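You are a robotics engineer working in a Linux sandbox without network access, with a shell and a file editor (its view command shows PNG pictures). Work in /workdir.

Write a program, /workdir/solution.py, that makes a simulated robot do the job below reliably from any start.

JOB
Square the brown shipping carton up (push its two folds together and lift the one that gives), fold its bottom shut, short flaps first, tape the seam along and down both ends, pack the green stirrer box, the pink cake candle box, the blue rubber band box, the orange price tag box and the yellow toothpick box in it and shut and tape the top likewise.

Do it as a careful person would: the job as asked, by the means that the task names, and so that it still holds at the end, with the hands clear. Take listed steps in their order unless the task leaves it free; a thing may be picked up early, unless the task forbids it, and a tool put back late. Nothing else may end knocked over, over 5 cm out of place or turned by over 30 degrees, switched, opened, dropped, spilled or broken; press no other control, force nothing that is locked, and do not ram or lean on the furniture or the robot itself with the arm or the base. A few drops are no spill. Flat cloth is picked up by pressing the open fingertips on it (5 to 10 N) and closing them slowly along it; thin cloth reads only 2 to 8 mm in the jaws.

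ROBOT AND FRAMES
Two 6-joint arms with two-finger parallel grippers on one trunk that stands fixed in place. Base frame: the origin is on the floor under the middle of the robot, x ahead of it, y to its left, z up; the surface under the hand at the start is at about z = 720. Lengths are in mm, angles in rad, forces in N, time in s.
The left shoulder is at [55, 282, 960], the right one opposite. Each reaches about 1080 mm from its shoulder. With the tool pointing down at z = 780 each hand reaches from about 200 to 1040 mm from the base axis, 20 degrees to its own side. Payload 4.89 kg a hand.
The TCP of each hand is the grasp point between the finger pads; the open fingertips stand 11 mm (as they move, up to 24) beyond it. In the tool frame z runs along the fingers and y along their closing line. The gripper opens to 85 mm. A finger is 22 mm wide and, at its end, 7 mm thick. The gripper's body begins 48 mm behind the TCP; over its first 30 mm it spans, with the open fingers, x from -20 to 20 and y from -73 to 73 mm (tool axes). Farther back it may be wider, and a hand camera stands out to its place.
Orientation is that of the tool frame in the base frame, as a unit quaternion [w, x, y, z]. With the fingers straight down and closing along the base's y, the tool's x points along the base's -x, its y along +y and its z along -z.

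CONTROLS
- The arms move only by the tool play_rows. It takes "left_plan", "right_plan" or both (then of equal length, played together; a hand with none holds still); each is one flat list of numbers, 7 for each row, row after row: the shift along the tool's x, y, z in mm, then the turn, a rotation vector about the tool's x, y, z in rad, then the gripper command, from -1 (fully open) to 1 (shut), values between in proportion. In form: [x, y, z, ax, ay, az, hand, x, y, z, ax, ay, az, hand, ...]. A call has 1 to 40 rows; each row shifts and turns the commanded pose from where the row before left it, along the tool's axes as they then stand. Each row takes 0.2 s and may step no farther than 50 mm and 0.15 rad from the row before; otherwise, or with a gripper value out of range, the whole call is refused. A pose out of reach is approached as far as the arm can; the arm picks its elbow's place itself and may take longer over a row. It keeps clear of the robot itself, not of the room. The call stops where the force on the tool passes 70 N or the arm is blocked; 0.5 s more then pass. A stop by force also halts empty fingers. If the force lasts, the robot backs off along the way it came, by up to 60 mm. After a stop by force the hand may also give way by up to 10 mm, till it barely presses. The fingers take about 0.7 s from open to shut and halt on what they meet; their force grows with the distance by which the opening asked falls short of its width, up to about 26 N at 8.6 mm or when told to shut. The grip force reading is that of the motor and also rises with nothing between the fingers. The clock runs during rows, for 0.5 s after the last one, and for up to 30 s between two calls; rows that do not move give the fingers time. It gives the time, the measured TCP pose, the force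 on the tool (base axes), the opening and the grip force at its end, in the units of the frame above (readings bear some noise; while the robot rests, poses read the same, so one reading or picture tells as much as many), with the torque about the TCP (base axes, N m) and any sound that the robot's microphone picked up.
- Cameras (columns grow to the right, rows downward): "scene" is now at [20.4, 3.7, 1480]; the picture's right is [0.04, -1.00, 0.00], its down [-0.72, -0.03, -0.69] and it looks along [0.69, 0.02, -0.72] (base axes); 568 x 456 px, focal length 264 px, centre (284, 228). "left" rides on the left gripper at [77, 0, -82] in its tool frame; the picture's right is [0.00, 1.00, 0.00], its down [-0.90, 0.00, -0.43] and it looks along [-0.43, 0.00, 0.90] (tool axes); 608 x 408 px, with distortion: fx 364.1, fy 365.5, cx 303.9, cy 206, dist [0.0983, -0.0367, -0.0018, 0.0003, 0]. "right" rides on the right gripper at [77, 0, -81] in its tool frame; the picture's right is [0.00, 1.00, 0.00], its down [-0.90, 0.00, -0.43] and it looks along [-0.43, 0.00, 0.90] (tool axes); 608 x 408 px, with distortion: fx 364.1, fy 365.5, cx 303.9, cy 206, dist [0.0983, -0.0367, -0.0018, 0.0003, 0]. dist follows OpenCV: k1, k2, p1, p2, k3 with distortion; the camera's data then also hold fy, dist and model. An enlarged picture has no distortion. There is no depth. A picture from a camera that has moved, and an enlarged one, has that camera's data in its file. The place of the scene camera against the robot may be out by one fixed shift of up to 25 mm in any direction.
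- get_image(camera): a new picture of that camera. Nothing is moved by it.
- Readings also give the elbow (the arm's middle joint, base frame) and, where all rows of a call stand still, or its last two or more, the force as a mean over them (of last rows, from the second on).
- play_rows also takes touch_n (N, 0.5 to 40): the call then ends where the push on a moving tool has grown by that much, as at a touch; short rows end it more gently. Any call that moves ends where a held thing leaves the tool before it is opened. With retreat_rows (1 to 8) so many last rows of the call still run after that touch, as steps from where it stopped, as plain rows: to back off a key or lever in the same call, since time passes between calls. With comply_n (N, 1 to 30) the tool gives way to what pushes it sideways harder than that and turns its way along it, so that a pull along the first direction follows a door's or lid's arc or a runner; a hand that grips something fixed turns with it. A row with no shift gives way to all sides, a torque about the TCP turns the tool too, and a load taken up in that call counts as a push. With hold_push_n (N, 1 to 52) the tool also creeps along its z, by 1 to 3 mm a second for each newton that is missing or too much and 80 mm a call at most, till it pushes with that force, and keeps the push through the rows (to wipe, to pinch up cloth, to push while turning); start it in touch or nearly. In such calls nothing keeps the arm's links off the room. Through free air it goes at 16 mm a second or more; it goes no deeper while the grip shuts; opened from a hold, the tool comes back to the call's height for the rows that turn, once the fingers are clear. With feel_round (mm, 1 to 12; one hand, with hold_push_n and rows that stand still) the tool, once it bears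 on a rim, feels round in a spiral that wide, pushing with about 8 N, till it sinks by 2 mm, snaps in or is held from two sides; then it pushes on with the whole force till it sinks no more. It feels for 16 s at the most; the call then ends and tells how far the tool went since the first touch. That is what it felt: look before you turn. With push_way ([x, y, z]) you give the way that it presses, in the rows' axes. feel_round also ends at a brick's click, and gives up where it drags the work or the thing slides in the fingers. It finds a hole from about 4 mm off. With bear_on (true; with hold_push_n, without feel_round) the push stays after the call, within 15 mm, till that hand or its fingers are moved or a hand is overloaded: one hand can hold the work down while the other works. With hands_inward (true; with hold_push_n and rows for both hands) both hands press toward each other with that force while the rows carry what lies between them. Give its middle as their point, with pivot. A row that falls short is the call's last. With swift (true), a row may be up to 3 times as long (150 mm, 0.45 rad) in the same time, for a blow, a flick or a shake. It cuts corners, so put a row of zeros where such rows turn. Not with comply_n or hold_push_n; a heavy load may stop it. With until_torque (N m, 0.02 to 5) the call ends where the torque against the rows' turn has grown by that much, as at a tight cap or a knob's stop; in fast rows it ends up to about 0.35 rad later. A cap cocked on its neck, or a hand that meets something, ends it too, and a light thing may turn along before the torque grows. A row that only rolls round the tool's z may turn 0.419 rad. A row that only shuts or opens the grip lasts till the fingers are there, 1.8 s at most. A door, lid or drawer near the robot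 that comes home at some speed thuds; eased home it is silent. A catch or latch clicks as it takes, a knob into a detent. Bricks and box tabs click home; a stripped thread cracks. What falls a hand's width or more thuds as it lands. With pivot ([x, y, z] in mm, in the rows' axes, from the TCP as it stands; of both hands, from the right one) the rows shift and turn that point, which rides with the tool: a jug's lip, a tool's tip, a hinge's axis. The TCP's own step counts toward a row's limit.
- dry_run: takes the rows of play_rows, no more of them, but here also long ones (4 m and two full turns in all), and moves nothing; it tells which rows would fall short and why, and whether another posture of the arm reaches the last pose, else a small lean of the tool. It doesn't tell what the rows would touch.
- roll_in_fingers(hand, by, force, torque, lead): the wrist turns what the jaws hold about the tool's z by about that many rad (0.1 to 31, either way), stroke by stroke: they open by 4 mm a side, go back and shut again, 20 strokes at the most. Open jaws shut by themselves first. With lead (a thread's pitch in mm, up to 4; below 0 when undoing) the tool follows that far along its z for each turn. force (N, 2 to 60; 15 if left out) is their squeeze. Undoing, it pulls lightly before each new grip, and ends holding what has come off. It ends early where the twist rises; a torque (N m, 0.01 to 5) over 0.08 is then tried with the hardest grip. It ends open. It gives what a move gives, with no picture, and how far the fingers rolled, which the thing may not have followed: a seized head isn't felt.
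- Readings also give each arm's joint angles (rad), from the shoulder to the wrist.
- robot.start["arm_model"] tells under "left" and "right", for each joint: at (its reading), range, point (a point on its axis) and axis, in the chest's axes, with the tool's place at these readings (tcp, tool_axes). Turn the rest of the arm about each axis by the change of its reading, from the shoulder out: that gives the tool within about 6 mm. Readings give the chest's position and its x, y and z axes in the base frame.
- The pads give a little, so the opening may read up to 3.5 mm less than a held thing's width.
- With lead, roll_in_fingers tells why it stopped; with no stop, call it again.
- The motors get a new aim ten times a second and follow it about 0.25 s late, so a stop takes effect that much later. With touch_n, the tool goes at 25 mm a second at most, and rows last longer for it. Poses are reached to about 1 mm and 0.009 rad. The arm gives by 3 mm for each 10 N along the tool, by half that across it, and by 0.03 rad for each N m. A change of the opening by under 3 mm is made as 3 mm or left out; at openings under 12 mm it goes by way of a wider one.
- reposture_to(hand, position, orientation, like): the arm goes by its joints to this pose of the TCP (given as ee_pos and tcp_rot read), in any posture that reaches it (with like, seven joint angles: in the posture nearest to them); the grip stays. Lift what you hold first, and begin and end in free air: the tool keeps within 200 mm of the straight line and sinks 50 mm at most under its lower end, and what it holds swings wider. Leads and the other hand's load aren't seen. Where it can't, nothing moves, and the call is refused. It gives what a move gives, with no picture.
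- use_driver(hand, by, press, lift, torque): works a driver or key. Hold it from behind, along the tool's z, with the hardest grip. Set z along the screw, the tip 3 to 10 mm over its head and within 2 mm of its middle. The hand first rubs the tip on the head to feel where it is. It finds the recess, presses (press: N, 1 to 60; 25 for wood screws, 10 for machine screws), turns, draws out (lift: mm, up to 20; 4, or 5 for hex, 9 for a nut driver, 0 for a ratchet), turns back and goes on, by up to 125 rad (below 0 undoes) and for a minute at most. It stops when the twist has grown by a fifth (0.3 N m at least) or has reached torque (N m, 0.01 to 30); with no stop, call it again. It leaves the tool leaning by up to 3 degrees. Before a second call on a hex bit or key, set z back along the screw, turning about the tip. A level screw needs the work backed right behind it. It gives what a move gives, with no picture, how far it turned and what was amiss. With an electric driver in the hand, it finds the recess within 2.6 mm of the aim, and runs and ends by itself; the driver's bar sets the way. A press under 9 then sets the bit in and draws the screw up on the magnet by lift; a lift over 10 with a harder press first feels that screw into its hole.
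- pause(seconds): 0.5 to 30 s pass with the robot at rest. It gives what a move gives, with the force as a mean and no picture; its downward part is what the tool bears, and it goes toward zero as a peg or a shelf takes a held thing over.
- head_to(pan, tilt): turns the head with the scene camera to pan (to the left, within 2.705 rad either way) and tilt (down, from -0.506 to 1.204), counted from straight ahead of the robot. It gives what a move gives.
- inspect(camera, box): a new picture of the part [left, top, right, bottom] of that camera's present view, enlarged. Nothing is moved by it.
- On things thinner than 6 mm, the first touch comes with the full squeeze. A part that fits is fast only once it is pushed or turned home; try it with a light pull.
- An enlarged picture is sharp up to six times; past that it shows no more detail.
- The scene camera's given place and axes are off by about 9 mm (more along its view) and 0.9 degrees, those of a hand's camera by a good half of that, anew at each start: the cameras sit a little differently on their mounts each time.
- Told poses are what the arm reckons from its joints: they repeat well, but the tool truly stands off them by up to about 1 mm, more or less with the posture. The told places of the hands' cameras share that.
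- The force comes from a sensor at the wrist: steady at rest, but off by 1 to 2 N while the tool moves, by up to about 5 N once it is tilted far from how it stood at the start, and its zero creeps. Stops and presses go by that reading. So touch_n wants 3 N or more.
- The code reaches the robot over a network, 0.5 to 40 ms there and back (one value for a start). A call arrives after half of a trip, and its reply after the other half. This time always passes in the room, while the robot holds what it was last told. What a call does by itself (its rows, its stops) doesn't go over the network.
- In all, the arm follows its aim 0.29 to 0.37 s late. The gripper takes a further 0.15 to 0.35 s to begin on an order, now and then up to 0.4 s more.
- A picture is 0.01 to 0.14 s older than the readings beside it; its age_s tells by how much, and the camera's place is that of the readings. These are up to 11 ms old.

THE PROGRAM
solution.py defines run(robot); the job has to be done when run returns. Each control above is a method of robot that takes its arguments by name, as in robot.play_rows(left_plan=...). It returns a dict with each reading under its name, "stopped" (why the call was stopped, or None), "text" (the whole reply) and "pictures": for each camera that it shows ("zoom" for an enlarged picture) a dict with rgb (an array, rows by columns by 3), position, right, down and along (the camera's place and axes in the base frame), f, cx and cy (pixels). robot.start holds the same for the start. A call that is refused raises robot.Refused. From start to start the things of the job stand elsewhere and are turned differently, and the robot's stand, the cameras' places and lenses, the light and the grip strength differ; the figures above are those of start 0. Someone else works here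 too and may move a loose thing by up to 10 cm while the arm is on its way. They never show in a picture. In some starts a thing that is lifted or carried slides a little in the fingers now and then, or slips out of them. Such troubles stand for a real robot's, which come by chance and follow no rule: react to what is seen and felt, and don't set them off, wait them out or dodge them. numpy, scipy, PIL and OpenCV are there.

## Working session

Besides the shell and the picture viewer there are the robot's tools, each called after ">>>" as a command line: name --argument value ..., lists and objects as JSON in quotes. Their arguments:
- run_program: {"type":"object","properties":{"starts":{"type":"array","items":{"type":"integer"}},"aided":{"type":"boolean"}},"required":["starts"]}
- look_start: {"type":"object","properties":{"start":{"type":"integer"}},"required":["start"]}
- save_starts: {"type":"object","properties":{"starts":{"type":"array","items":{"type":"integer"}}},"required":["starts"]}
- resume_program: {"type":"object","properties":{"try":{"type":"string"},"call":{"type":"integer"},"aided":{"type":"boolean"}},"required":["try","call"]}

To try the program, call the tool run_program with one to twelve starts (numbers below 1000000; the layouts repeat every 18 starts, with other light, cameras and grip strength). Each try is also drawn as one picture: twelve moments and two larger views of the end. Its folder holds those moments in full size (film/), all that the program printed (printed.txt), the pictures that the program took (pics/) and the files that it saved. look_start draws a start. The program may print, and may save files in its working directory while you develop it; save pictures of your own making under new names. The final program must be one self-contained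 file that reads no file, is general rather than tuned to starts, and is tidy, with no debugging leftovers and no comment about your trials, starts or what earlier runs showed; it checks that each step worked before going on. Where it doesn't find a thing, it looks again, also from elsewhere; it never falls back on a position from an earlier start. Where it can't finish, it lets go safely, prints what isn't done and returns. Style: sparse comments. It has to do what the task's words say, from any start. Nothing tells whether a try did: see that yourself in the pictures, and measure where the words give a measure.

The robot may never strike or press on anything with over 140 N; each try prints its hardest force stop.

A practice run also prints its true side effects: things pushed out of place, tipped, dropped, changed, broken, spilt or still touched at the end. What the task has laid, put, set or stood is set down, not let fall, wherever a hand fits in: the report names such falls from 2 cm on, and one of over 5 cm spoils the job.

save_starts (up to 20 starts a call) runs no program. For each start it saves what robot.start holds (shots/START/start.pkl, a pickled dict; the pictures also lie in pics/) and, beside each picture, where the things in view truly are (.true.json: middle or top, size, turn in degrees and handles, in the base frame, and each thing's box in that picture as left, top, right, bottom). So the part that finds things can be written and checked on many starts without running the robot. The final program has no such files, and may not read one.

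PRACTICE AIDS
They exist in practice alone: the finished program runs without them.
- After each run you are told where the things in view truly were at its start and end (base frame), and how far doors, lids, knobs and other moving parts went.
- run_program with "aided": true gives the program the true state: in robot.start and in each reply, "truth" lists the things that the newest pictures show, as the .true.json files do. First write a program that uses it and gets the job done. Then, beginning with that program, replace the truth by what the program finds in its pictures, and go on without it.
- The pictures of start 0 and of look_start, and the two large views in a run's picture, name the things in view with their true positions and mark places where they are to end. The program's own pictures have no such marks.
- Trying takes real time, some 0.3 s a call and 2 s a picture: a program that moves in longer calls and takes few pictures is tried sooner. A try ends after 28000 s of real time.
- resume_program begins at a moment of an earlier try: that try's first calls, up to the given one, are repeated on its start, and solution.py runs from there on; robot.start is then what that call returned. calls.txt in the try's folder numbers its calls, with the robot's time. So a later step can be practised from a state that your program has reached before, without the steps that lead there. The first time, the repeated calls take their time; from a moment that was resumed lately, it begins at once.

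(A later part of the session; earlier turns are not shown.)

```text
truly, at the start (base frame, mm): brown shipping carton middle [795.0, 8.0, 722.0], turned -72.0 degrees; green stirrer box middle [708.0, 220.0, 747.0], turned 69.0 degrees; brown shipping carton inside top [752.0, -5.0, 793.0], turned -72.0 degrees; pink cake candle box middle [810.0, 222.0, 745.0], turned -86.0 degrees; blue rubber band box middle [845.0, -316.0, 749.0], turned -91.0 degrees; orange price tag box middle [898.0, 199.0, 746.0], turned 126.0 degrees; yellow toothpick box middle [755.0, -320.0, 747.0], turned -85.0 degrees; brown shipping carton left bottom flap middle [706.0, 17.0, 728.0], turned to 0.0 degrees (shut 90.0, open 0.0); short goods board middle [803.0, -318.0, 726.0], turned -88.0 degrees; brown shipping carton left wall middle [784.0, 42.0, 728.0], turned to 2.0 degrees (shut 90.0, open 0.0); brown shipping carton front bottom flap middle [713.0, -18.0, 722.0], turned to 0.0 degrees (shut 90.0, open 0.0); long goods board middle [850.0, 222.0, 730.0], turned -90.0 degrees; brown shipping carton right bottom flap middle [769.0, -184.0, 724.0], turned to -0.0 degrees (shut 90.0, open 0.0); brown shipping carton back bottom flap middle [755.0, -151.0, 731.0], turned to 0.0 degrees (shut 90.0, open 0.0); red tape gun middle [884.0, -485.0, 749.0], turned 14.0 degrees; brown shipping carton right wall middle [848.0, -159.0, 724.0], turned to 2.0 degrees (shut 90.0, open 0.0)
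truly, at the end (base frame, mm): brown shipping carton middle [758.0, 18.0, 772.0], turned -1.0 degrees; brown shipping carton front top flap middle [758.0, -18.0, 823.0], turned to 90.3 degrees (shut 90.0, open 0.0); short goods board middle [803.0, -318.0, 726.0], turned -88.0 degrees; long goods board middle [850.0, 222.0, 730.0], turned -90.0 degrees; brown shipping carton left top flap middle [690.0, -52.0, 819.0], turned to 90.0 degrees (shut 90.0, open 0.0); brown shipping carton right top flap middle [832.0, -56.0, 819.0], turned to 90.0 degrees (shut 90.0, open 0.0); red tape gun middle [901.0, -503.0, 749.0], turned -7.0 degrees; brown shipping carton back top flap middle [764.0, -90.0, 823.0], turned to 90.3 degrees (shut 90.0, open 0.0); brown shipping carton front bottom flap middle [758.0, -18.0, 722.0], turned to 90.0 degrees (shut 90.0, open 0.0); brown shipping carton left wall middle [654.0, -53.0, 772.0], turned to 87.3 degrees (shut 90.0, open 0.0); brown shipping carton right wall middle [868.0, -55.0, 772.0], turned to 87.3 degrees (shut 90.0, open 0.0); brown shipping carton left bottom flap middle [690.0, -52.0, 725.0], turned to 89.7 degrees (shut 90.0, open 0.0); brown shipping carton back wall middle [763.0, -126.0, 772.0], turned to 92.7 degrees (shut 90.0, open 0.0); shipping carton leaflet middle [1131.0, -95.0, 853.0], turned -99.0 degrees
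truly, parts that move: brown shipping carton left bottom flap turns from 90 (shut) to 0 (open) degrees: 0 at the start, 0 to 90.8 on the way, 89.7 at the end; brown shipping carton left wall turns from 90 (shut) to 0 (open) degrees: 2 at the start, 2 to 133.9 on the way, 87.3 at the end; brown shipping carton front bottom flap turns from 90 (shut) to 0 (open) degrees: 0 at the start, -1.5 to 90.3 on the way, 90 at the end; brown shipping carton right bottom flap turns from 90 (shut) to 0 (open) degrees: -0 at the start, -0 to 90.4 on the way, 89.7 at the end; brown shipping carton back bottom flap turns from 90 (shut) to 0 (open) degrees: 0 at the start, 0 to 90.3 on the way, 90 at the end; brown shipping carton right wall turns from 90 (shut) to 0 (open) degrees: 2 at the start, 2 to 115.8 on the way, 87.3 at the end; brown shipping carton back wall turns from 90 (shut) to 0 (open) degrees: 178 at the start, 46.1 to 178 on the way, 92.7 at the end; brown shipping carton left top flap turns from 90 (shut) to 0 (open) degrees: 0 at the start, 0 to 90 on the way, 90 at the end
The carton is packed, shut and taped.

start 283: the program ran to its end; ended at 669 s after 426 calls; force stops 0; side effects: none; picture: runs/029_start283/film.png
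truly, at the start (base frame, mm): green stirrer box middle [725.0, 222.0, 747.0], turned -92.0 degrees; brown shipping carton inside top [748.0, 24.0, 793.0], turned -99.0 degrees; pink cake candle box middle [810.0, 222.0, 745.0], turned -86.0 degrees; blue rubber band box middle [840.0, -330.0, 749.0], turned -95.0 degrees; orange price tag box middle [897.0, 265.0, 746.0], turned -80.0 degrees; yellow toothpick box middle [750.0, -327.0, 747.0], turned -89.0 degrees; lid right corner tab middle [337.0, 638.0, 645.0], turned to -0.0 degrees (shut 85.0, open 0.0); brown shipping carton back bottom flap middle [684.0, -107.0, 731.0], turned to 0.0 degrees (shut 90.0, open 0.0); lid right corner tab middle [338.0, 636.0, 639.0], turned to -0.0 degrees (shut 85.0, open 0.0); lid right corner tab middle [335.0, 638.0, 634.0], turned to -0.0 degrees (shut 85.0, open 0.0); lid front flap middle [481.0, 642.0, 644.0], turned to 16.5 degrees (shut 74.0, open 0.0); lid right corner tab middle [333.0, 637.0, 631.0], turned to -0.0 degrees (shut 85.0, open 0.0); lid front flap middle [482.0, 640.0, 639.0], turned to 9.6 degrees (shut 74.0, open 0.0); lid right corner tab middle [332.0, 636.0, 625.0], turned to 0.1 degrees (shut 85.0, open 0.0); lid front flap middle [480.0, 640.0, 634.0], turned to 4.6 degrees (shut 74.0, open 0.0); lid front flap middle [478.0, 639.0, 630.0], turned to 2.5 degrees (shut 74.0, open 0.0)
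truly, at the end (base frame, mm): brown shipping carton middle [747.0, 10.0, 772.0], turned -2.0 degrees; brown shipping carton front top flap middle [746.0, -25.0, 823.0], turned to 90.3 degrees (shut 90.0, open 0.0); short goods board middle [798.0, -329.0, 726.0], turned -92.0 degrees; brown shipping carton left top flap middle [677.0, -58.0, 819.0], turned to 90.0 degrees (shut 90.0, open 0.0); long goods board middle [850.0, 222.0, 730.0], turned -90.0 degrees; brown shipping carton right top flap middle [819.0, -65.0, 819.0], turned to 90.0 degrees (shut 90.0, open 0.0); red tape gun middle [856.0, -498.0, 749.0], turned -8.0 degrees; brown shipping carton back top flap middle [750.0, -98.0, 823.0], turned to 90.2 degrees (shut 90.0, open 0.0); brown shipping carton front bottom flap middle [746.0, -25.0, 722.0], turned to 90.0 degrees (shut 90.0, open 0.0); brown shipping carton left wall middle [642.0, -58.0, 772.0], turned to 87.3 degrees (shut 90.0, open 0.0); brown shipping carton right wall middle [855.0, -65.0, 772.0], turned to 87.3 degrees (shut 90.0, open 0.0); brown shipping carton back wall middle [749.0, -133.0, 772.0], turned to 92.7 degrees (shut 90.0, open 0.0); brown shipping carton left bottom flap middle [677.0, -58.0, 725.0], turned to 89.7 degrees (shut 90.0, open 0.0); brown shipping carton back bottom flap middle [750.0, -98.0, 722.0], turned to 90.0 degrees (shut 90.0, open 0.0)
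truly, parts that move: lid right corner tab turns from 85 (shut) to 0 (open) degrees: -0 at the start, -0 to -0 on the way, -0 at the end; brown shipping carton back bottom flap turns from 90 (shut) to 0 (open) degrees: 0 at the start, 0 to 90.4 on the way, 90 at the end; lid right corner tab turns from 85 (shut) to 0 (open) degrees: -0 at the start, -0 to -0 on the way, -0 at the end; lid right corner tab turns from 85 (shut) to 0 (open) degrees: -0 at the start, -0 to -0 on the way, -0 at the end; lid front flap turns from 74 (shut) to 0 (open) degrees: 16.5 at the start, 16.5 to 16.5 on the way, 16.5 at the end; lid right corner tab turns from 85 (shut) to 0 (open) degrees: -0 at the start, -0 to -0 on the way, -0 at the end; lid front flap turns from 74 (shut) to 0 (open) degrees: 9.6 at the start, 9.6 to 9.6 on the way, 9.6 at the end; lid right corner tab turns from 85 (shut) to 0 (open) degrees: 0.1 at the start, 0.1 to 0.1 on the way, 0.1 at the end
The carton is packed, shut and taped.

start 302: the program ran to its end; ended at 523 s after 340 calls; force stops 0; side effects: none; picture: runs/029_start302/film.png
truly, at the start (base frame, mm): brown shipping carton middle [769.0, 6.0, 722.0], turned -93.0 degrees; green stirrer box middle [611.0, 241.0, 747.0], turned -76.0 degrees; brown shipping carton inside top [725.0, 9.0, 793.0], turned -93.0 degrees; pink cake candle box middle [710.0, 222.0, 745.0], turned -86.0 degrees; blue rubber band box middle [759.0, -325.0, 749.0], turned -99.0 degrees; orange price tag box middle [792.0, 222.0, 746.0], turned -93.0 degrees; yellow toothpick box middle [670.0, -315.0, 747.0], turned -93.0 degrees; long goods board middle [750.0, 222.0, 730.0], turned -90.0 degrees; short goods board middle [717.0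, -320.0, 726.0], turned -96.0 degrees; red tape gun middle [748.0, -485.0, 749.0], turned 8.0 degrees; rubber ball middle [875.0, 222.0, 754.0], turned -90.0 degrees; brown shipping carton right bottom flap middle [677.0, -164.0, 724.0], turned to -0.0 degrees (shut 90.0, open 0.0); brown shipping carton back bottom flap middle [675.0, -129.0, 731.0], turned to 0.0 degrees (shut 90.0, open 0.0); brown shipping carton left bottom flap middle [689.0, 46.0, 728.0], turned to 0.0 degrees (shut 90.0, open 0.0); brown shipping carton right wall middle [759.0, -169.0, 724.0], turned to 2.0 degrees (shut 90.0, open 0.0); brown shipping carton back wall middle [761.0, -134.0, 731.0], turned to 178.0 degrees (shut 90.0, open 0.0)
truly, at the end (base frame, mm): brown shipping carton middle [678.0, 11.0, 772.0], turned -1.0 degrees; green stirrer box middle [722.0, -63.0, 742.0], turned -90.0 degrees; brown shipping carton inside top [677.0, -61.0, 728.0], turned -1.0 degrees; pink cake candle box middle [629.0, -60.0, 740.0], turned -90.0 degrees; blue rubber band box middle [720.0, -62.0, 774.0], turned -90.0 degrees; orange price tag box middle [628.0, -62.0, 767.0], turned -90.0 degrees; yellow toothpick box middle [670.0, -315.0, 747.0], turned -93.0 degrees; brown shipping carton back top flap middle [682.0, -160.0, 847.0], turned to -48.3 degrees (shut 90.0, open 0.0); brown shipping carton front top flap middle [678.0, 37.0, 847.0], turned to -47.6 degrees (shut 90.0, open 0.0); brown shipping carton left top flap middle [573.0, -60.0, 855.0], turned to -1.5 degrees (shut 90.0, open 0.0); short goods board middle [717.0, -320.0, 726.0], turned -96.0 degrees; brown shipping carton back wall middle [683.0, -133.0, 772.0], turned to 92.7 degrees (shut 90.0, open 0.0); long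 goods board middle [750.0, 222.0, 730.0], turned -90.0 degrees; brown shipping carton right top flap middle [787.0, -62.0, 855.0], turned to 0.5 degrees (shut 90.0, open 0.0); rubber ball middle [875.0, 222.0, 754.0], turned -90.0 degrees; red tape gun middle [752.0, -501.0, 749.0], turned -8.0 degrees
truly, parts that move: brown shipping carton right bottom flap turns from 90 (shut) to 0 (open) degrees: -0 at the start, -0 to 90.5 on the way, 89.8 at the end; brown shipping carton back bottom flap turns from 90 (shut) to 0 (open) degrees: 0 at the start, 0 to 90.4 on the way, 90.1 at the end; brown shipping carton left bottom flap turns from 90 (shut) to 0 (open) degrees: 0 at the start, 0 to 91.2 on the way, 89.8 at the end; brown shipping carton right wall turns from 90 (shut) to 0 (open) degrees: 2 at the start, 2 to 115.1 on the way, 87.3 at the end; brown shipping carton back wall turns from 90 (shut) to 0 (open) degrees: 178 at the start, 46.2 to 178 on the way, 92.7 at the end; brown shipping carton left wall turns from 90 (shut) to 0 (open) degrees: 2 at the start, 2 to 133.8 on the way, 87.3 at the end; brown shipping carton front bottom flap turns from 90 (shut) to 0 (open) degrees: 0 at the start, 0 to 90.3 on the way, 90.2 at the end; brown shipping carton right top flap turns from 90 (shut) to 0 (open) degrees: -0 at the start, -0 to 0.5 on the way, 0.5 at the end
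Stopped, because the yellow box could not be packed. Not done: pack the goods, shut the top, tape the top.

start 321: the program ran to its end; ended at 493 s after 315 calls; force stops 0; side effects: none; picture: runs/029_start321/film.png
truly, at the start (base frame, mm): brown shipping carton middle [762.0, -97.0, 722.0], turned -96.0 degrees; green stirrer box middle [609.0, 152.0, 747.0], turned -104.0 degrees; brown shipping carton inside top [718.0, -93.0, 793.0], turned -96.0 degrees; pink cake candle box middle [707.0, 113.0, 745.0], turned -88.0 degrees; blue rubber band box middle [745.0, -402.0, 749.0], turned -95.0 degrees; orange price tag box middle [789.0, 110.0, 746.0], turned -95.0 degrees; yellow toothpick box middle [655.0, -398.0, 747.0], turned -89.0 degrees; short goods board middle [703.0, -401.0, 726.0], turned -92.0 degrees; brown shipping carton right bottom flap middle [663.0, -263.0, 724.0], turned to -0.0 degrees (shut 90.0, open 0.0); brown shipping carton back bottom flap middle [662.0, -228.0, 731.0], turned to 0.0 degrees (shut 90.0, open 0.0); brown shipping carton right wall middle [745.0, -272.0, 724.0], turned to 2.0 degrees (shut 90.0, open 0.0); brown shipping carton back wall middle [748.0, -237.0, 731.0], turned to 178.0 degrees (shut 90.0, open 0.0); red tape gun middle [760.0, -573.0, 749.0], turned 10.0 degrees; long goods board middle [747.0, 112.0, 730.0], turned -92.0 degrees; brown shipping carton right top flap middle [827.0, -280.0, 724.0], turned to -0.0 degrees (shut 90.0, open 0.0); brown shipping carton left bottom flap middle [684.0, -54.0, 728.0], turned to 0.0 degrees (shut 90.0, open 0.0)
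truly, at the end (base frame, mm): brown shipping carton middle [685.0, -45.0, 772.0], turned -1.0 degrees; green stirrer box middle [735.0, -117.0, 742.0], turned -92.0 degrees; brown shipping carton inside top [683.0, -117.0, 728.0], turned -1.0 degrees; pink cake candle box middle [641.0, -115.0, 740.0], turned -92.0 degrees; blue rubber band box middle [715.0, -403.0, 749.0], turned -96.0 degrees; orange price tag box middle [789.0, 110.0, 746.0], turned -95.0 degrees; yellow toothpick box middle [654.0, -398.0, 747.0], turned -90.0 degrees; brown shipping carton back top flap middle [687.0, -215.0, 847.0], turned to -48.0 degrees (shut 90.0, open 0.0); brown shipping carton front top flap middle [686.0, -19.0, 847.0], turned to -47.9 degrees (shut 90.0, open 0.0); short goods board middle [703.0, -401.0, 726.0], turned -92.0 degrees; brown shipping carton left top flap middle [580.0, -115.0, 855.0], turned to 0.2 degrees (shut 90.0, open 0.0); brown shipping carton back wall middle [688.0, -189.0, 772.0], turned to 92.7 degrees (shut 90.0, open 0.0); long goods board middle [747.0, 112.0, 730.0], turned -92.0 degrees; brown shipping carton right top flap middle [793.0, -119.0, 855.0], turned to 0.1 degrees (shut 90.0, open 0.0); rubber ball middle [872.0, 107.0, 754.0], turned -92.0 degrees; brown shipping carton left wall middle [580.0, -115.0, 772.0], turned to 87.3 degrees (shut 90.0, open 0.0)
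truly, parts that move: brown shipping carton right bottom flap turns from 90 (shut) to 0 (open) degrees: -0 at the start, -0 to 91.1 on the way, 89.9 at the end; brown shipping carton back bottom flap turns from 90 (shut) to 0 (open) degrees: 0 at the start, 0 to 90.4 on the way, 90.1 at the end; brown shipping carton right wall turns from 90 (shut) to 0 (open) degrees: 2 at the start, 2 to 114.5 on the way, 87.3 at the end; brown shipping carton back wall turns from 90 (shut) to 0 (open) degrees: 178 at the start, 48.1 to 178 on the way, 92.7 at the end; brown shipping carton right top flap turns from 90 (shut) to 0 (open) degrees: -0 at the start, -0 to 0.1 on the way, 0.1 at the end; brown shipping carton left bottom flap turns from 90 (shut) to 0 (open) degrees: 0 at the start, 0 to 93.5 on the way, 89.9 at the end; brown shipping carton left wall turns from 90 (shut) to 0 (open) degrees: 2 at the start, 2 to 131.9 on the way, 87.3 at the end; brown shipping carton front bottom flap turns from 90 (shut) to 0 (open) degrees: 0 at the start, 0 to 90.4 on the way, 90.2 at the end
Stopped, because the blue box could not be packed. Not done: pack the goods, shut the top, tape the top.
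```

```bash
cd /workdir; ls; ls runs | tail -30; wc -l dev/*.py
```

```text
dev
pics
runs
shots
solution.py
start0
024_start0
024_start15
024_start9
025_start0
025_start15
025_start4
026_start0
026_start15
026_start4
027_start0
027_start15
027_start4
028_start0
028_start1
028_start12
028_start3
028_start4
028_start9
029_start110
029_start130
029_start149
029_start168
029_start187
029_start206
029_start226
029_start245
029_start264
029_start283
029_start302
029_start321
    72 dev/base.py
     6 dev/build.py
    32 dev/cam.py
    47 dev/check.py
   168 dev/core.py
    45 dev/devlog.py
     8 dev/draw.py
    37 dev/e.py
   122 dev/e_flaps.py
    95 dev/e_flip.py
    63 dev/e_sq.py
   244 dev/eyes.py
    57 dev/fake.py
   659 dev/job.py
    36 dev/kin.py
    37 dev/main.py
    12 dev/mont.py
     5 dev/off.py
    10 dev/rec.py
   193 dev/sight.py
     2 dev/sub.py
     7 dev/tc.py
    24 dev/tcal.py
    80 dev/things.py
    64 dev/truth.py
    15 dev/vt.py
    23 dev/x1.py
  2163 total
```

```bash
cd /workdir; cat dev/core.py dev/sight.py
```

```text
import re
from itertools import product

import cv2
import numpy as np
from scipy.optimize import least_squares
from scipy.spatial import ConvexHull
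from scipy.spatial.transform import Rotation

HANDS = ('left', 'right')
SIDE = {'left': 1, 'right': -1}
DOWN = np.diag([-1., 1., -1.])
OPEN, SHUT = 85., 0.


class Trouble(Exception):
    pass


def V(*a):
    return np.array(a, float)


def Rx(deg):
    return Rotation.from_euler('x', deg, degrees=True).as_matrix()


def Ry(deg):
    return Rotation.from_euler('y', deg, degrees=True).as_matrix()


def Rz(deg):
    return Rotation.from_euler('z', deg, degrees=True).as_matrix()


def sin(deg):
    return np.sin(np.radians(deg))


def cos(deg):
    return np.cos(np.radians(deg))


def wrap(deg, period=180):
    return (deg + period / 2) % period - period / 2


UP = V(0, 0, 1)


def reach(gap):
    """How far the fingertips stand beyond the TCP at this opening."""
    return 23.7 - 57.15 * (0.9936 - np.sqrt(1 - (gap / 114.3 - 0.113) ** 2))


def tip_at(point, R, gap, x=0., y=0.):
    """The pose that puts the point (x, y) of the fingertips' plane on the given point."""
    return point - R @ V(x, y, reach(gap)), R, gap


def flat_side(hand, lean=0.):
    """Fingers down, closing along x, camera outward, leaning outward."""
    return Rx(-SIDE[hand] * lean) @ Rz(-90 * SIDE[hand]) @ DOWN


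def looking_at(point, R, distance):
    """The pose with these axes whose camera looks at the point."""
    return point - R @ (V(77, 0, -82) + distance * V(-0.43, 0, 0.9)), R


def shifted(pose, by):
    return (pose[0] + by,) + tuple(pose[1:])


class Arms:
    """Straight-line moves of both hands. A pose is (position, axes, opening)."""

    def __init__(self, robot):
        self.robot = robot
        self.now = robot.start if 'left_ee_pos' in robot.start else robot.pause(seconds=0.5)
        self.aim = {h: self.pose(h) + (min(self.gap(h), OPEN),) for h in HANDS}

    def pose(self, hand):
        w, x, y, z = self.now[hand + '_tcp_rot']
        return V(*self.now[hand + '_ee_pos']), Rotation.from_quat([x, y, z, w]).as_matrix()

    def force(self, hand):
        return V(*self.now[hand + '_contact_force'])

    def gap(self, hand):
        return self.now[hand + '_finger_gap']

    def lag(self, hand):
        return self.pose(hand)[0] - self.aim[hand][0]

    def rest(self, seconds=0.5):
        self.now = self.robot.pause(seconds=seconds)

    def play(self, paths, **options):
        """Plays one pose a row; returns why it stopped, or None."""
        count, first = len(next(iter(paths.values()))), 0
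        while first < count:
            plans, last = {}, min(count, first + 40)
            for hand, path in paths.items():
                (p, R, _), rows = self.aim[hand], []
                for p1, R1, gap in path[first:last]:
                    rows += [*R.T @ (p1 - p), *Rotation.from_matrix(R.T @ R1).as_rotvec(), 1 - 2 * gap / OPEN]
                    p, R = p1, R1
                plans[hand + '_plan'] = [round(float(v), 5) for v in rows]
                self.aim[hand] = path[last - 1]
            self.now = self.robot.play_rows(**plans, **options)
            why = self.now['stopped']
            if why:
                row = re.search(r'row (\d+)', why)
                self.row = first + (int(row.group(1)) if row else 1) - 1
                for hand in HANDS:
                    gap = paths[hand][min(self.row, count - 1)][2] if hand in paths else self.aim[hand][2]
                    self.aim[hand] = self.pose(hand) + (gap,)
                return why
            first = last

    def rows(self, ways, step, turn):
        at = {h: self.aim[h] for h in ways}
        paths = {h: [] for h in ways}
        for i in range(max(map(len, ways.values()))):
            goal = {h: (tuple(w[min(i, len(w) - 1)]) + at[h][len(w[min(i, len(w) - 1)]):]) for h, w in ways.items()}
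            spin = {h: Rotation.from_matrix(at[h][1].T @ goal[h][1]).as_rotvec() for h in ways}
            n = max(max(np.linalg.norm(goal[h][0] - at[h][0]) / step, np.linalg.norm(spin[h]) / turn) for h in ways)
            n = max(1, int(np.ceil(n)))
            for h in ways:
                paths[h] += [(at[h][0] + (goal[h][0] - at[h][0]) * k / n,
                              at[h][1] @ Rotation.from_rotvec(spin[h] * k / n).as_matrix(), goal[h][2])
                             for k in range(1, n + 1)]
            at = goal
        return paths

    def move(self, left=None, right=None, step=45., turn=0.14, touch=None):
        """Goes through the poses (a short tuple keeps the rest). With touch, returns whether it touched."""
        ways = {h: w if isinstance(w, list) else [w] for h, w in zip(HANDS, (left, right)) if w is not None}
        paths = self.rows(ways, step, turn)
        for _ in range(6):
            why = self.play(paths, **({'touch_n': touch} if touch else {}))
            if not why:
                break
            if 'left the tool' in why:
                paths = self.rows({h: path[self.row:] or path[-1:] for h, path in paths.items()}, 48, 0.145)
            elif touch and 'as much as was asked' in why:
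                return True
            else:
                raise Trouble(why)
        for hand in ways:
            if np.linalg.norm(self.lag(hand)) > 25:
                self.aim[hand] = self.pose(hand) + self.aim[hand][2:]
                raise Trouble('the %s hand fell short of its aim' % hand)
        return False

    def go(self, hand, way, **options):
        return self.move(**{hand: way}, **options)

    def by(self, hand, shift):
        return (self.aim[hand][0] + shift,)

    def grip(self, hand, gap):
        self.play({hand: [self.aim[hand][:2] + (gap,)]})

    def settle(self, **poses):
        """Takes up the arms' give, so that loaded hands truly stand at these poses."""
        self.move(**{h: shifted(p, -np.clip(self.lag(h), -8, 8)) for h, p in poses.items()}, step=4)


# ---------------------------------------------------------------- pictures

class View:
    """A picture, its camera, and the correction (mm, mrad) of that camera's mount."""

    def __init__(self, picture, fix):
        self.picture, self.fix = picture, fix
        rgb = np.float32(picture['rgb']) / 255
        self.lab, self.hsv = cv2.cvtColor(rgb, cv2.COLOR_RGB2Lab), cv2.cvtColor(rgb, cv2.COLOR_RGB2HSV)
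        self.size = V(*rgb.shape[1::-1])
        self.focal, self.centre = V(picture['f'], picture.get('fy', picture['f'])), V(picture['cx'], picture['cy']) - 0.5
        self.lens = V(*picture['dist']) if picture.get('dist') is not None else np.zeros(5)
        self.told = np.array([picture[k] for k in ('right', 'down', 'along')], float).T

    @property
    def eye(self):
        return self.picture['position'] + self.told @ self.fix[:3]

    @property
    def axes(self):
        return self.told @ Rotation.from_rotvec(self.fix[3:] / 1000).as_matrix()

    def project(self, points):
        x, y, z = np.moveaxis((points - self.eye) @ self.axes, -1, 0)
        x, y = x / np.maximum(z, 1), y / np.maximum(z, 1)
        k1, k2, p1, p2, k3 = self.lens
        r2 = np.minimum(x * x + y * y, 1.5)
        k = 1 + r2 * (k1 + r2 * (k2 + r2 * k3))
        bent = x * k + 2 * p1 * x * y + p2 * (r2 + 2 * x * x), y * k + p1 * (r2 + 2 * y * y) + 2 * p2 * x * y
        return np.stack(bent, -1) * self.focal + self.centre

    def rays(self, pixels):
        flat = cv2.undistortPoints(((pixels - self.centre) / self.focal).reshape(-1, 1, 2), np.eye(3), self.lens)[:, 0]
        return np.c_[flat, np.ones(len(flat))] @ self.axes.T

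    def back(self, pixels, level, axis=2):
        rays = self.rays(pixels)
        return self.eye + rays * ((level - self.eye[axis]) / rays[:, axis])[:, None]

    def inside(self, pixels, margin=2):
        return np.all((pixels > margin) & (pixels < self.size - 1 - margin), -1)

    def scale(self, point):
        """Pixels to the millimetre."""
        return self.focal[0] / ((point - self.eye) @ self.axes[:, 2])

    def mask(self, colour):
        hue, spread, saturation, value = COLOURS[colour]
        h, s, v = np.moveaxis(self.hsv, -1, 0)
        return np.uint8((abs(wrap(h - hue, 360)) < spread) & (s > saturation) & (v > value))

    def sample(self, image, pixels):
        grid = np.float32(pixels).reshape(len(pixels), -1, 2)
        return cv2.remap(image, grid, None, cv2.INTER_LINEAR).reshape(pixels.shape[:-1] + image.shape[2:])

    def share(self, mask, points):
        return self.sample(np.float32(mask), self.project(points)[None]).mean()

    def blobs(self, colour, z, least):
        """Pixels of each patch of this colour that covers at least so many square millimetres at height z."""
        mask = cv2.morphologyEx(self.mask(colour), cv2.MORPH_OPEN, np.ones((2, 2), np.uint8))
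        count, labels, stats, middles = cv2.connectedComponentsWithStats(cv2.dilate(mask, np.ones((5, 5), np.uint8)))
        found = []
        for i in np.argsort(-stats[:, 4]):
            if i and stats[i, 4] > 40 and self.rays(middles[i])[0, 2] < -0.1:
                pixels = np.argwhere((labels == i) & (mask > 0))[:, ::-1] - 0.5
                if len(pixels) > least * self.scale(self.back(middles[i], z)[0]) ** 2:
                    found.append(pixels)
        return found


# A shape is a list of blocks, each (middle, axes, half size).

def block(middle, axes, size):
    return middle, axes, V(*size) / 2


def corners(shape):
    signs = np.array(np.meshgrid(*[(-1, 1)] * 3)).reshape(3, -1).T
    return np.vstack([middle + (signs * half) @ axes.T for middle, axes, half in shape])


def hidden(points, eye, shape):
    covered = np.zeros(len(points), bool)
    for middle, axes, half in shape:
        start, way = np.linalg.solve(axes, (points - middle).T).T, np.linalg.solve(axes, (eye - points).T).T
        ends = (V(-1, 1)[:, None, None] * np.maximum(half - 0.3, 0) - start) / (way + 1e-9)
        covered |= np.maximum(ends.min(0).max(1), 0) < ends.max(0).min(1)
    return covered


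class Outline:
    """Points on the edges of a shape as one view shows them."""

    def __init__(self, view, shape, spacing=5.):
        self.view, rows = view, []
        for i, (middle, axes, half) in enumerate(shape):
            eye = np.linalg.solve(axes, view.eye - middle)
            for k in np.flatnonzero(half > 10):
                a, b = (k + 1) % 3, (k + 2) % 3
                for sa, sb in ((1, 1), (1, -1), (-1, 1), (-1, -1)):
                    facing = [s * eye[j] > half[j] for s, j in ((sa, a), (sb, b)) if half.all() or not half[j]]
                    if any(facing):
                        t = np.linspace(-1, 1, int(2 * half[k] / spacing) + 2)[1:-1]
                        row = np.zeros((len(t), 5))
                        row[:, k], row[:, a], row[:, b], row[:, 3], row[:, 4] = t, sa, sb, i, k
                        rows.append(row)
        rows = np.vstack(rows)
        self.local, self.block = rows[:, :3], rows[:, 3].astype(int)
        points = self.points(shape)
        self.pixels = view.project(points)
        along = view.project(points + np.array([s[1].T for s in shape])[self.block, rows[:, 4].astype(int)]) - self.pixels
        self.across = along[:, ::-1] * V(1, -1) / (np.linalg.norm(along, axis=1, keepdims=True) + 1e-9)
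        self.scale = view.scale(shape[0][0])
        self.keep(view.inside(self.pixels) & ~hidden(points, view.eye, shape))

    def keep(self, which):
        self.local, self.block, self.pixels, self.across = (a[which] for a in (self.local, self.block, self.pixels, self.across))

    def points(self, shape):
        middles, axes, halves = (np.array(part)[self.block] for part in zip(*shape))
        return middles + np.einsum('nij,nj->ni', axes, self.local * halves)

    def steps(self, pixels, reach):
        """How sharply the colour changes across the edges, at half pixels to either side of these places."""
        offsets = np.arange(-reach - 1, reach + 1.1, 0.5)
        grid = pixels[:, None, None] + offsets[:, None, None] * self.across[:, None, None]
        grid = grid + V(-2, -1, 0, 1, 2)[:, None] * (self.across[:, ::-1] * V(1, -1))[:, None, None]
        colour = self.view.sample(self.view.lab, grid).mean(2)
        return offsets[2:-2], np.linalg.norm(colour[:, 4:] - colour[:, :-4], axis=2)

    def snap(self, reach):
        """Moves the points onto the picture's edges within reach (mm) and drops those that find none."""
        self.asked = len(self.pixels)
        if not self.asked:
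            return self
        reach = max(1.5, round(reach * self.scale))
        offsets, steps = self.steps(self.pixels, reach + 1)
        peaks = (steps[:, 1:-1] >= steps[:, :-2]) & (steps[:, 1:-1] > steps[:, 2:])
        worth = peaks * np.minimum(steps[:, 1:-1], 25) * np.exp(-0.5 * (offsets[1:-1] / reach) ** 2)
        best, n = worth.argmax(1) + 1, np.arange(len(steps))
        before, at, after = steps[n, best - 1], steps[n, best], steps[n, best + 1]
        shift = offsets[best] + 0.25 * (after - before) / np.maximum(2 * at - before - after, 1e-3)
        self.pixels = self.pixels + shift[:, None] * self.across
        self.keep(worth.max(1) > 3)
        return self

    def misses(self, shape):
        return np.sum((self.view.project(self.points(shape)) - self.pixels) * self.across, 1)

    def found(self, shape):
        return np.sum(abs(self.misses(shape)) < max(1, 1.2 * self.scale))


def search(model, x, views, span, turn, step=3.):
    """Tries the model (x, y, yaw, ...) on a grid of places and turns; returns where its edges show best."""
    x, best = V(*x), (-1, x)
    shifts = np.array(np.meshgrid(*[np.arange(-s, s + 0.1, step) for s in np.broadcast_to(span, 2)])).reshape(2, -1).T
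    maps = []
    for view in views:
        soft = cv2.GaussianBlur(view.lab, (0, 0), max(0.8, 0.4 * step * view.scale(model(x)[0][0])))
        du, dv = cv2.Sobel(soft, -1, 1, 0), cv2.Sobel(soft, -1, 0, 1)
        sharp = np.array([np.linalg.norm(du * cos(t) + dv * sin(t), axis=2) for t in range(0, 180, 15)])
        maps.append(np.tanh(sharp / 20) - np.tanh(np.roll(sharp, 6, 0) / 20) / 2)
    for yaw in np.linspace(-turn, turn, int(turn / 1.5) * 2 + 1):
        trial = x + np.r_[0, 0, yaw, np.zeros(len(x) - 3)]
        shape, score = model(trial), np.zeros(len(shifts))
        for view, sharp in zip(views, maps):
            line = Outline(view, shape, 10.)
            way = np.int32(np.round(np.degrees(np.arctan2(*line.across.T[::-1])) / 15)) % 12
            pixels = view.project(line.points(shape) + np.c_[shifts, np.zeros(len(shifts))][:, None])
            u, v = np.moveaxis(np.int32(np.clip(pixels + 0.5, 0, view.size - 1)), -1, 0)
            score += (sharp[way, v, u] * view.inside(pixels)).sum(1)
        trial[:2] += shifts[score.argmax()]
        best = max(best, (score.max(), trial), key=lambda b: b[0])
    return best[1]


def solve(misses, x, prior, spread):
    residual = lambda p: np.r_[misses(prior + p * spread), p]
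    return prior + spread * least_squares(residual, (x - prior) / spread, loss='soft_l1', f_scale=0.5, max_nfev=25).x


def fit(model, x, spread, views, reaches=(4, 3, 2, 1.5)):
    """Draws the model onto the pictures' edges; returns its figures and the share of its edges that were found."""
    prior = x = V(*x)
    for reach in reaches:
        lines = [Outline(view, model(x)).snap(reach) for view in views]
        misses = lambda p: np.concatenate([line.misses(shape) for shape in [model(p)] for line in lines])
        x = solve(misses, x, prior, V(*spread))
    return x, sum(line.found(model(x)) for line in lines) / max(20, sum(line.asked for line in lines))
```

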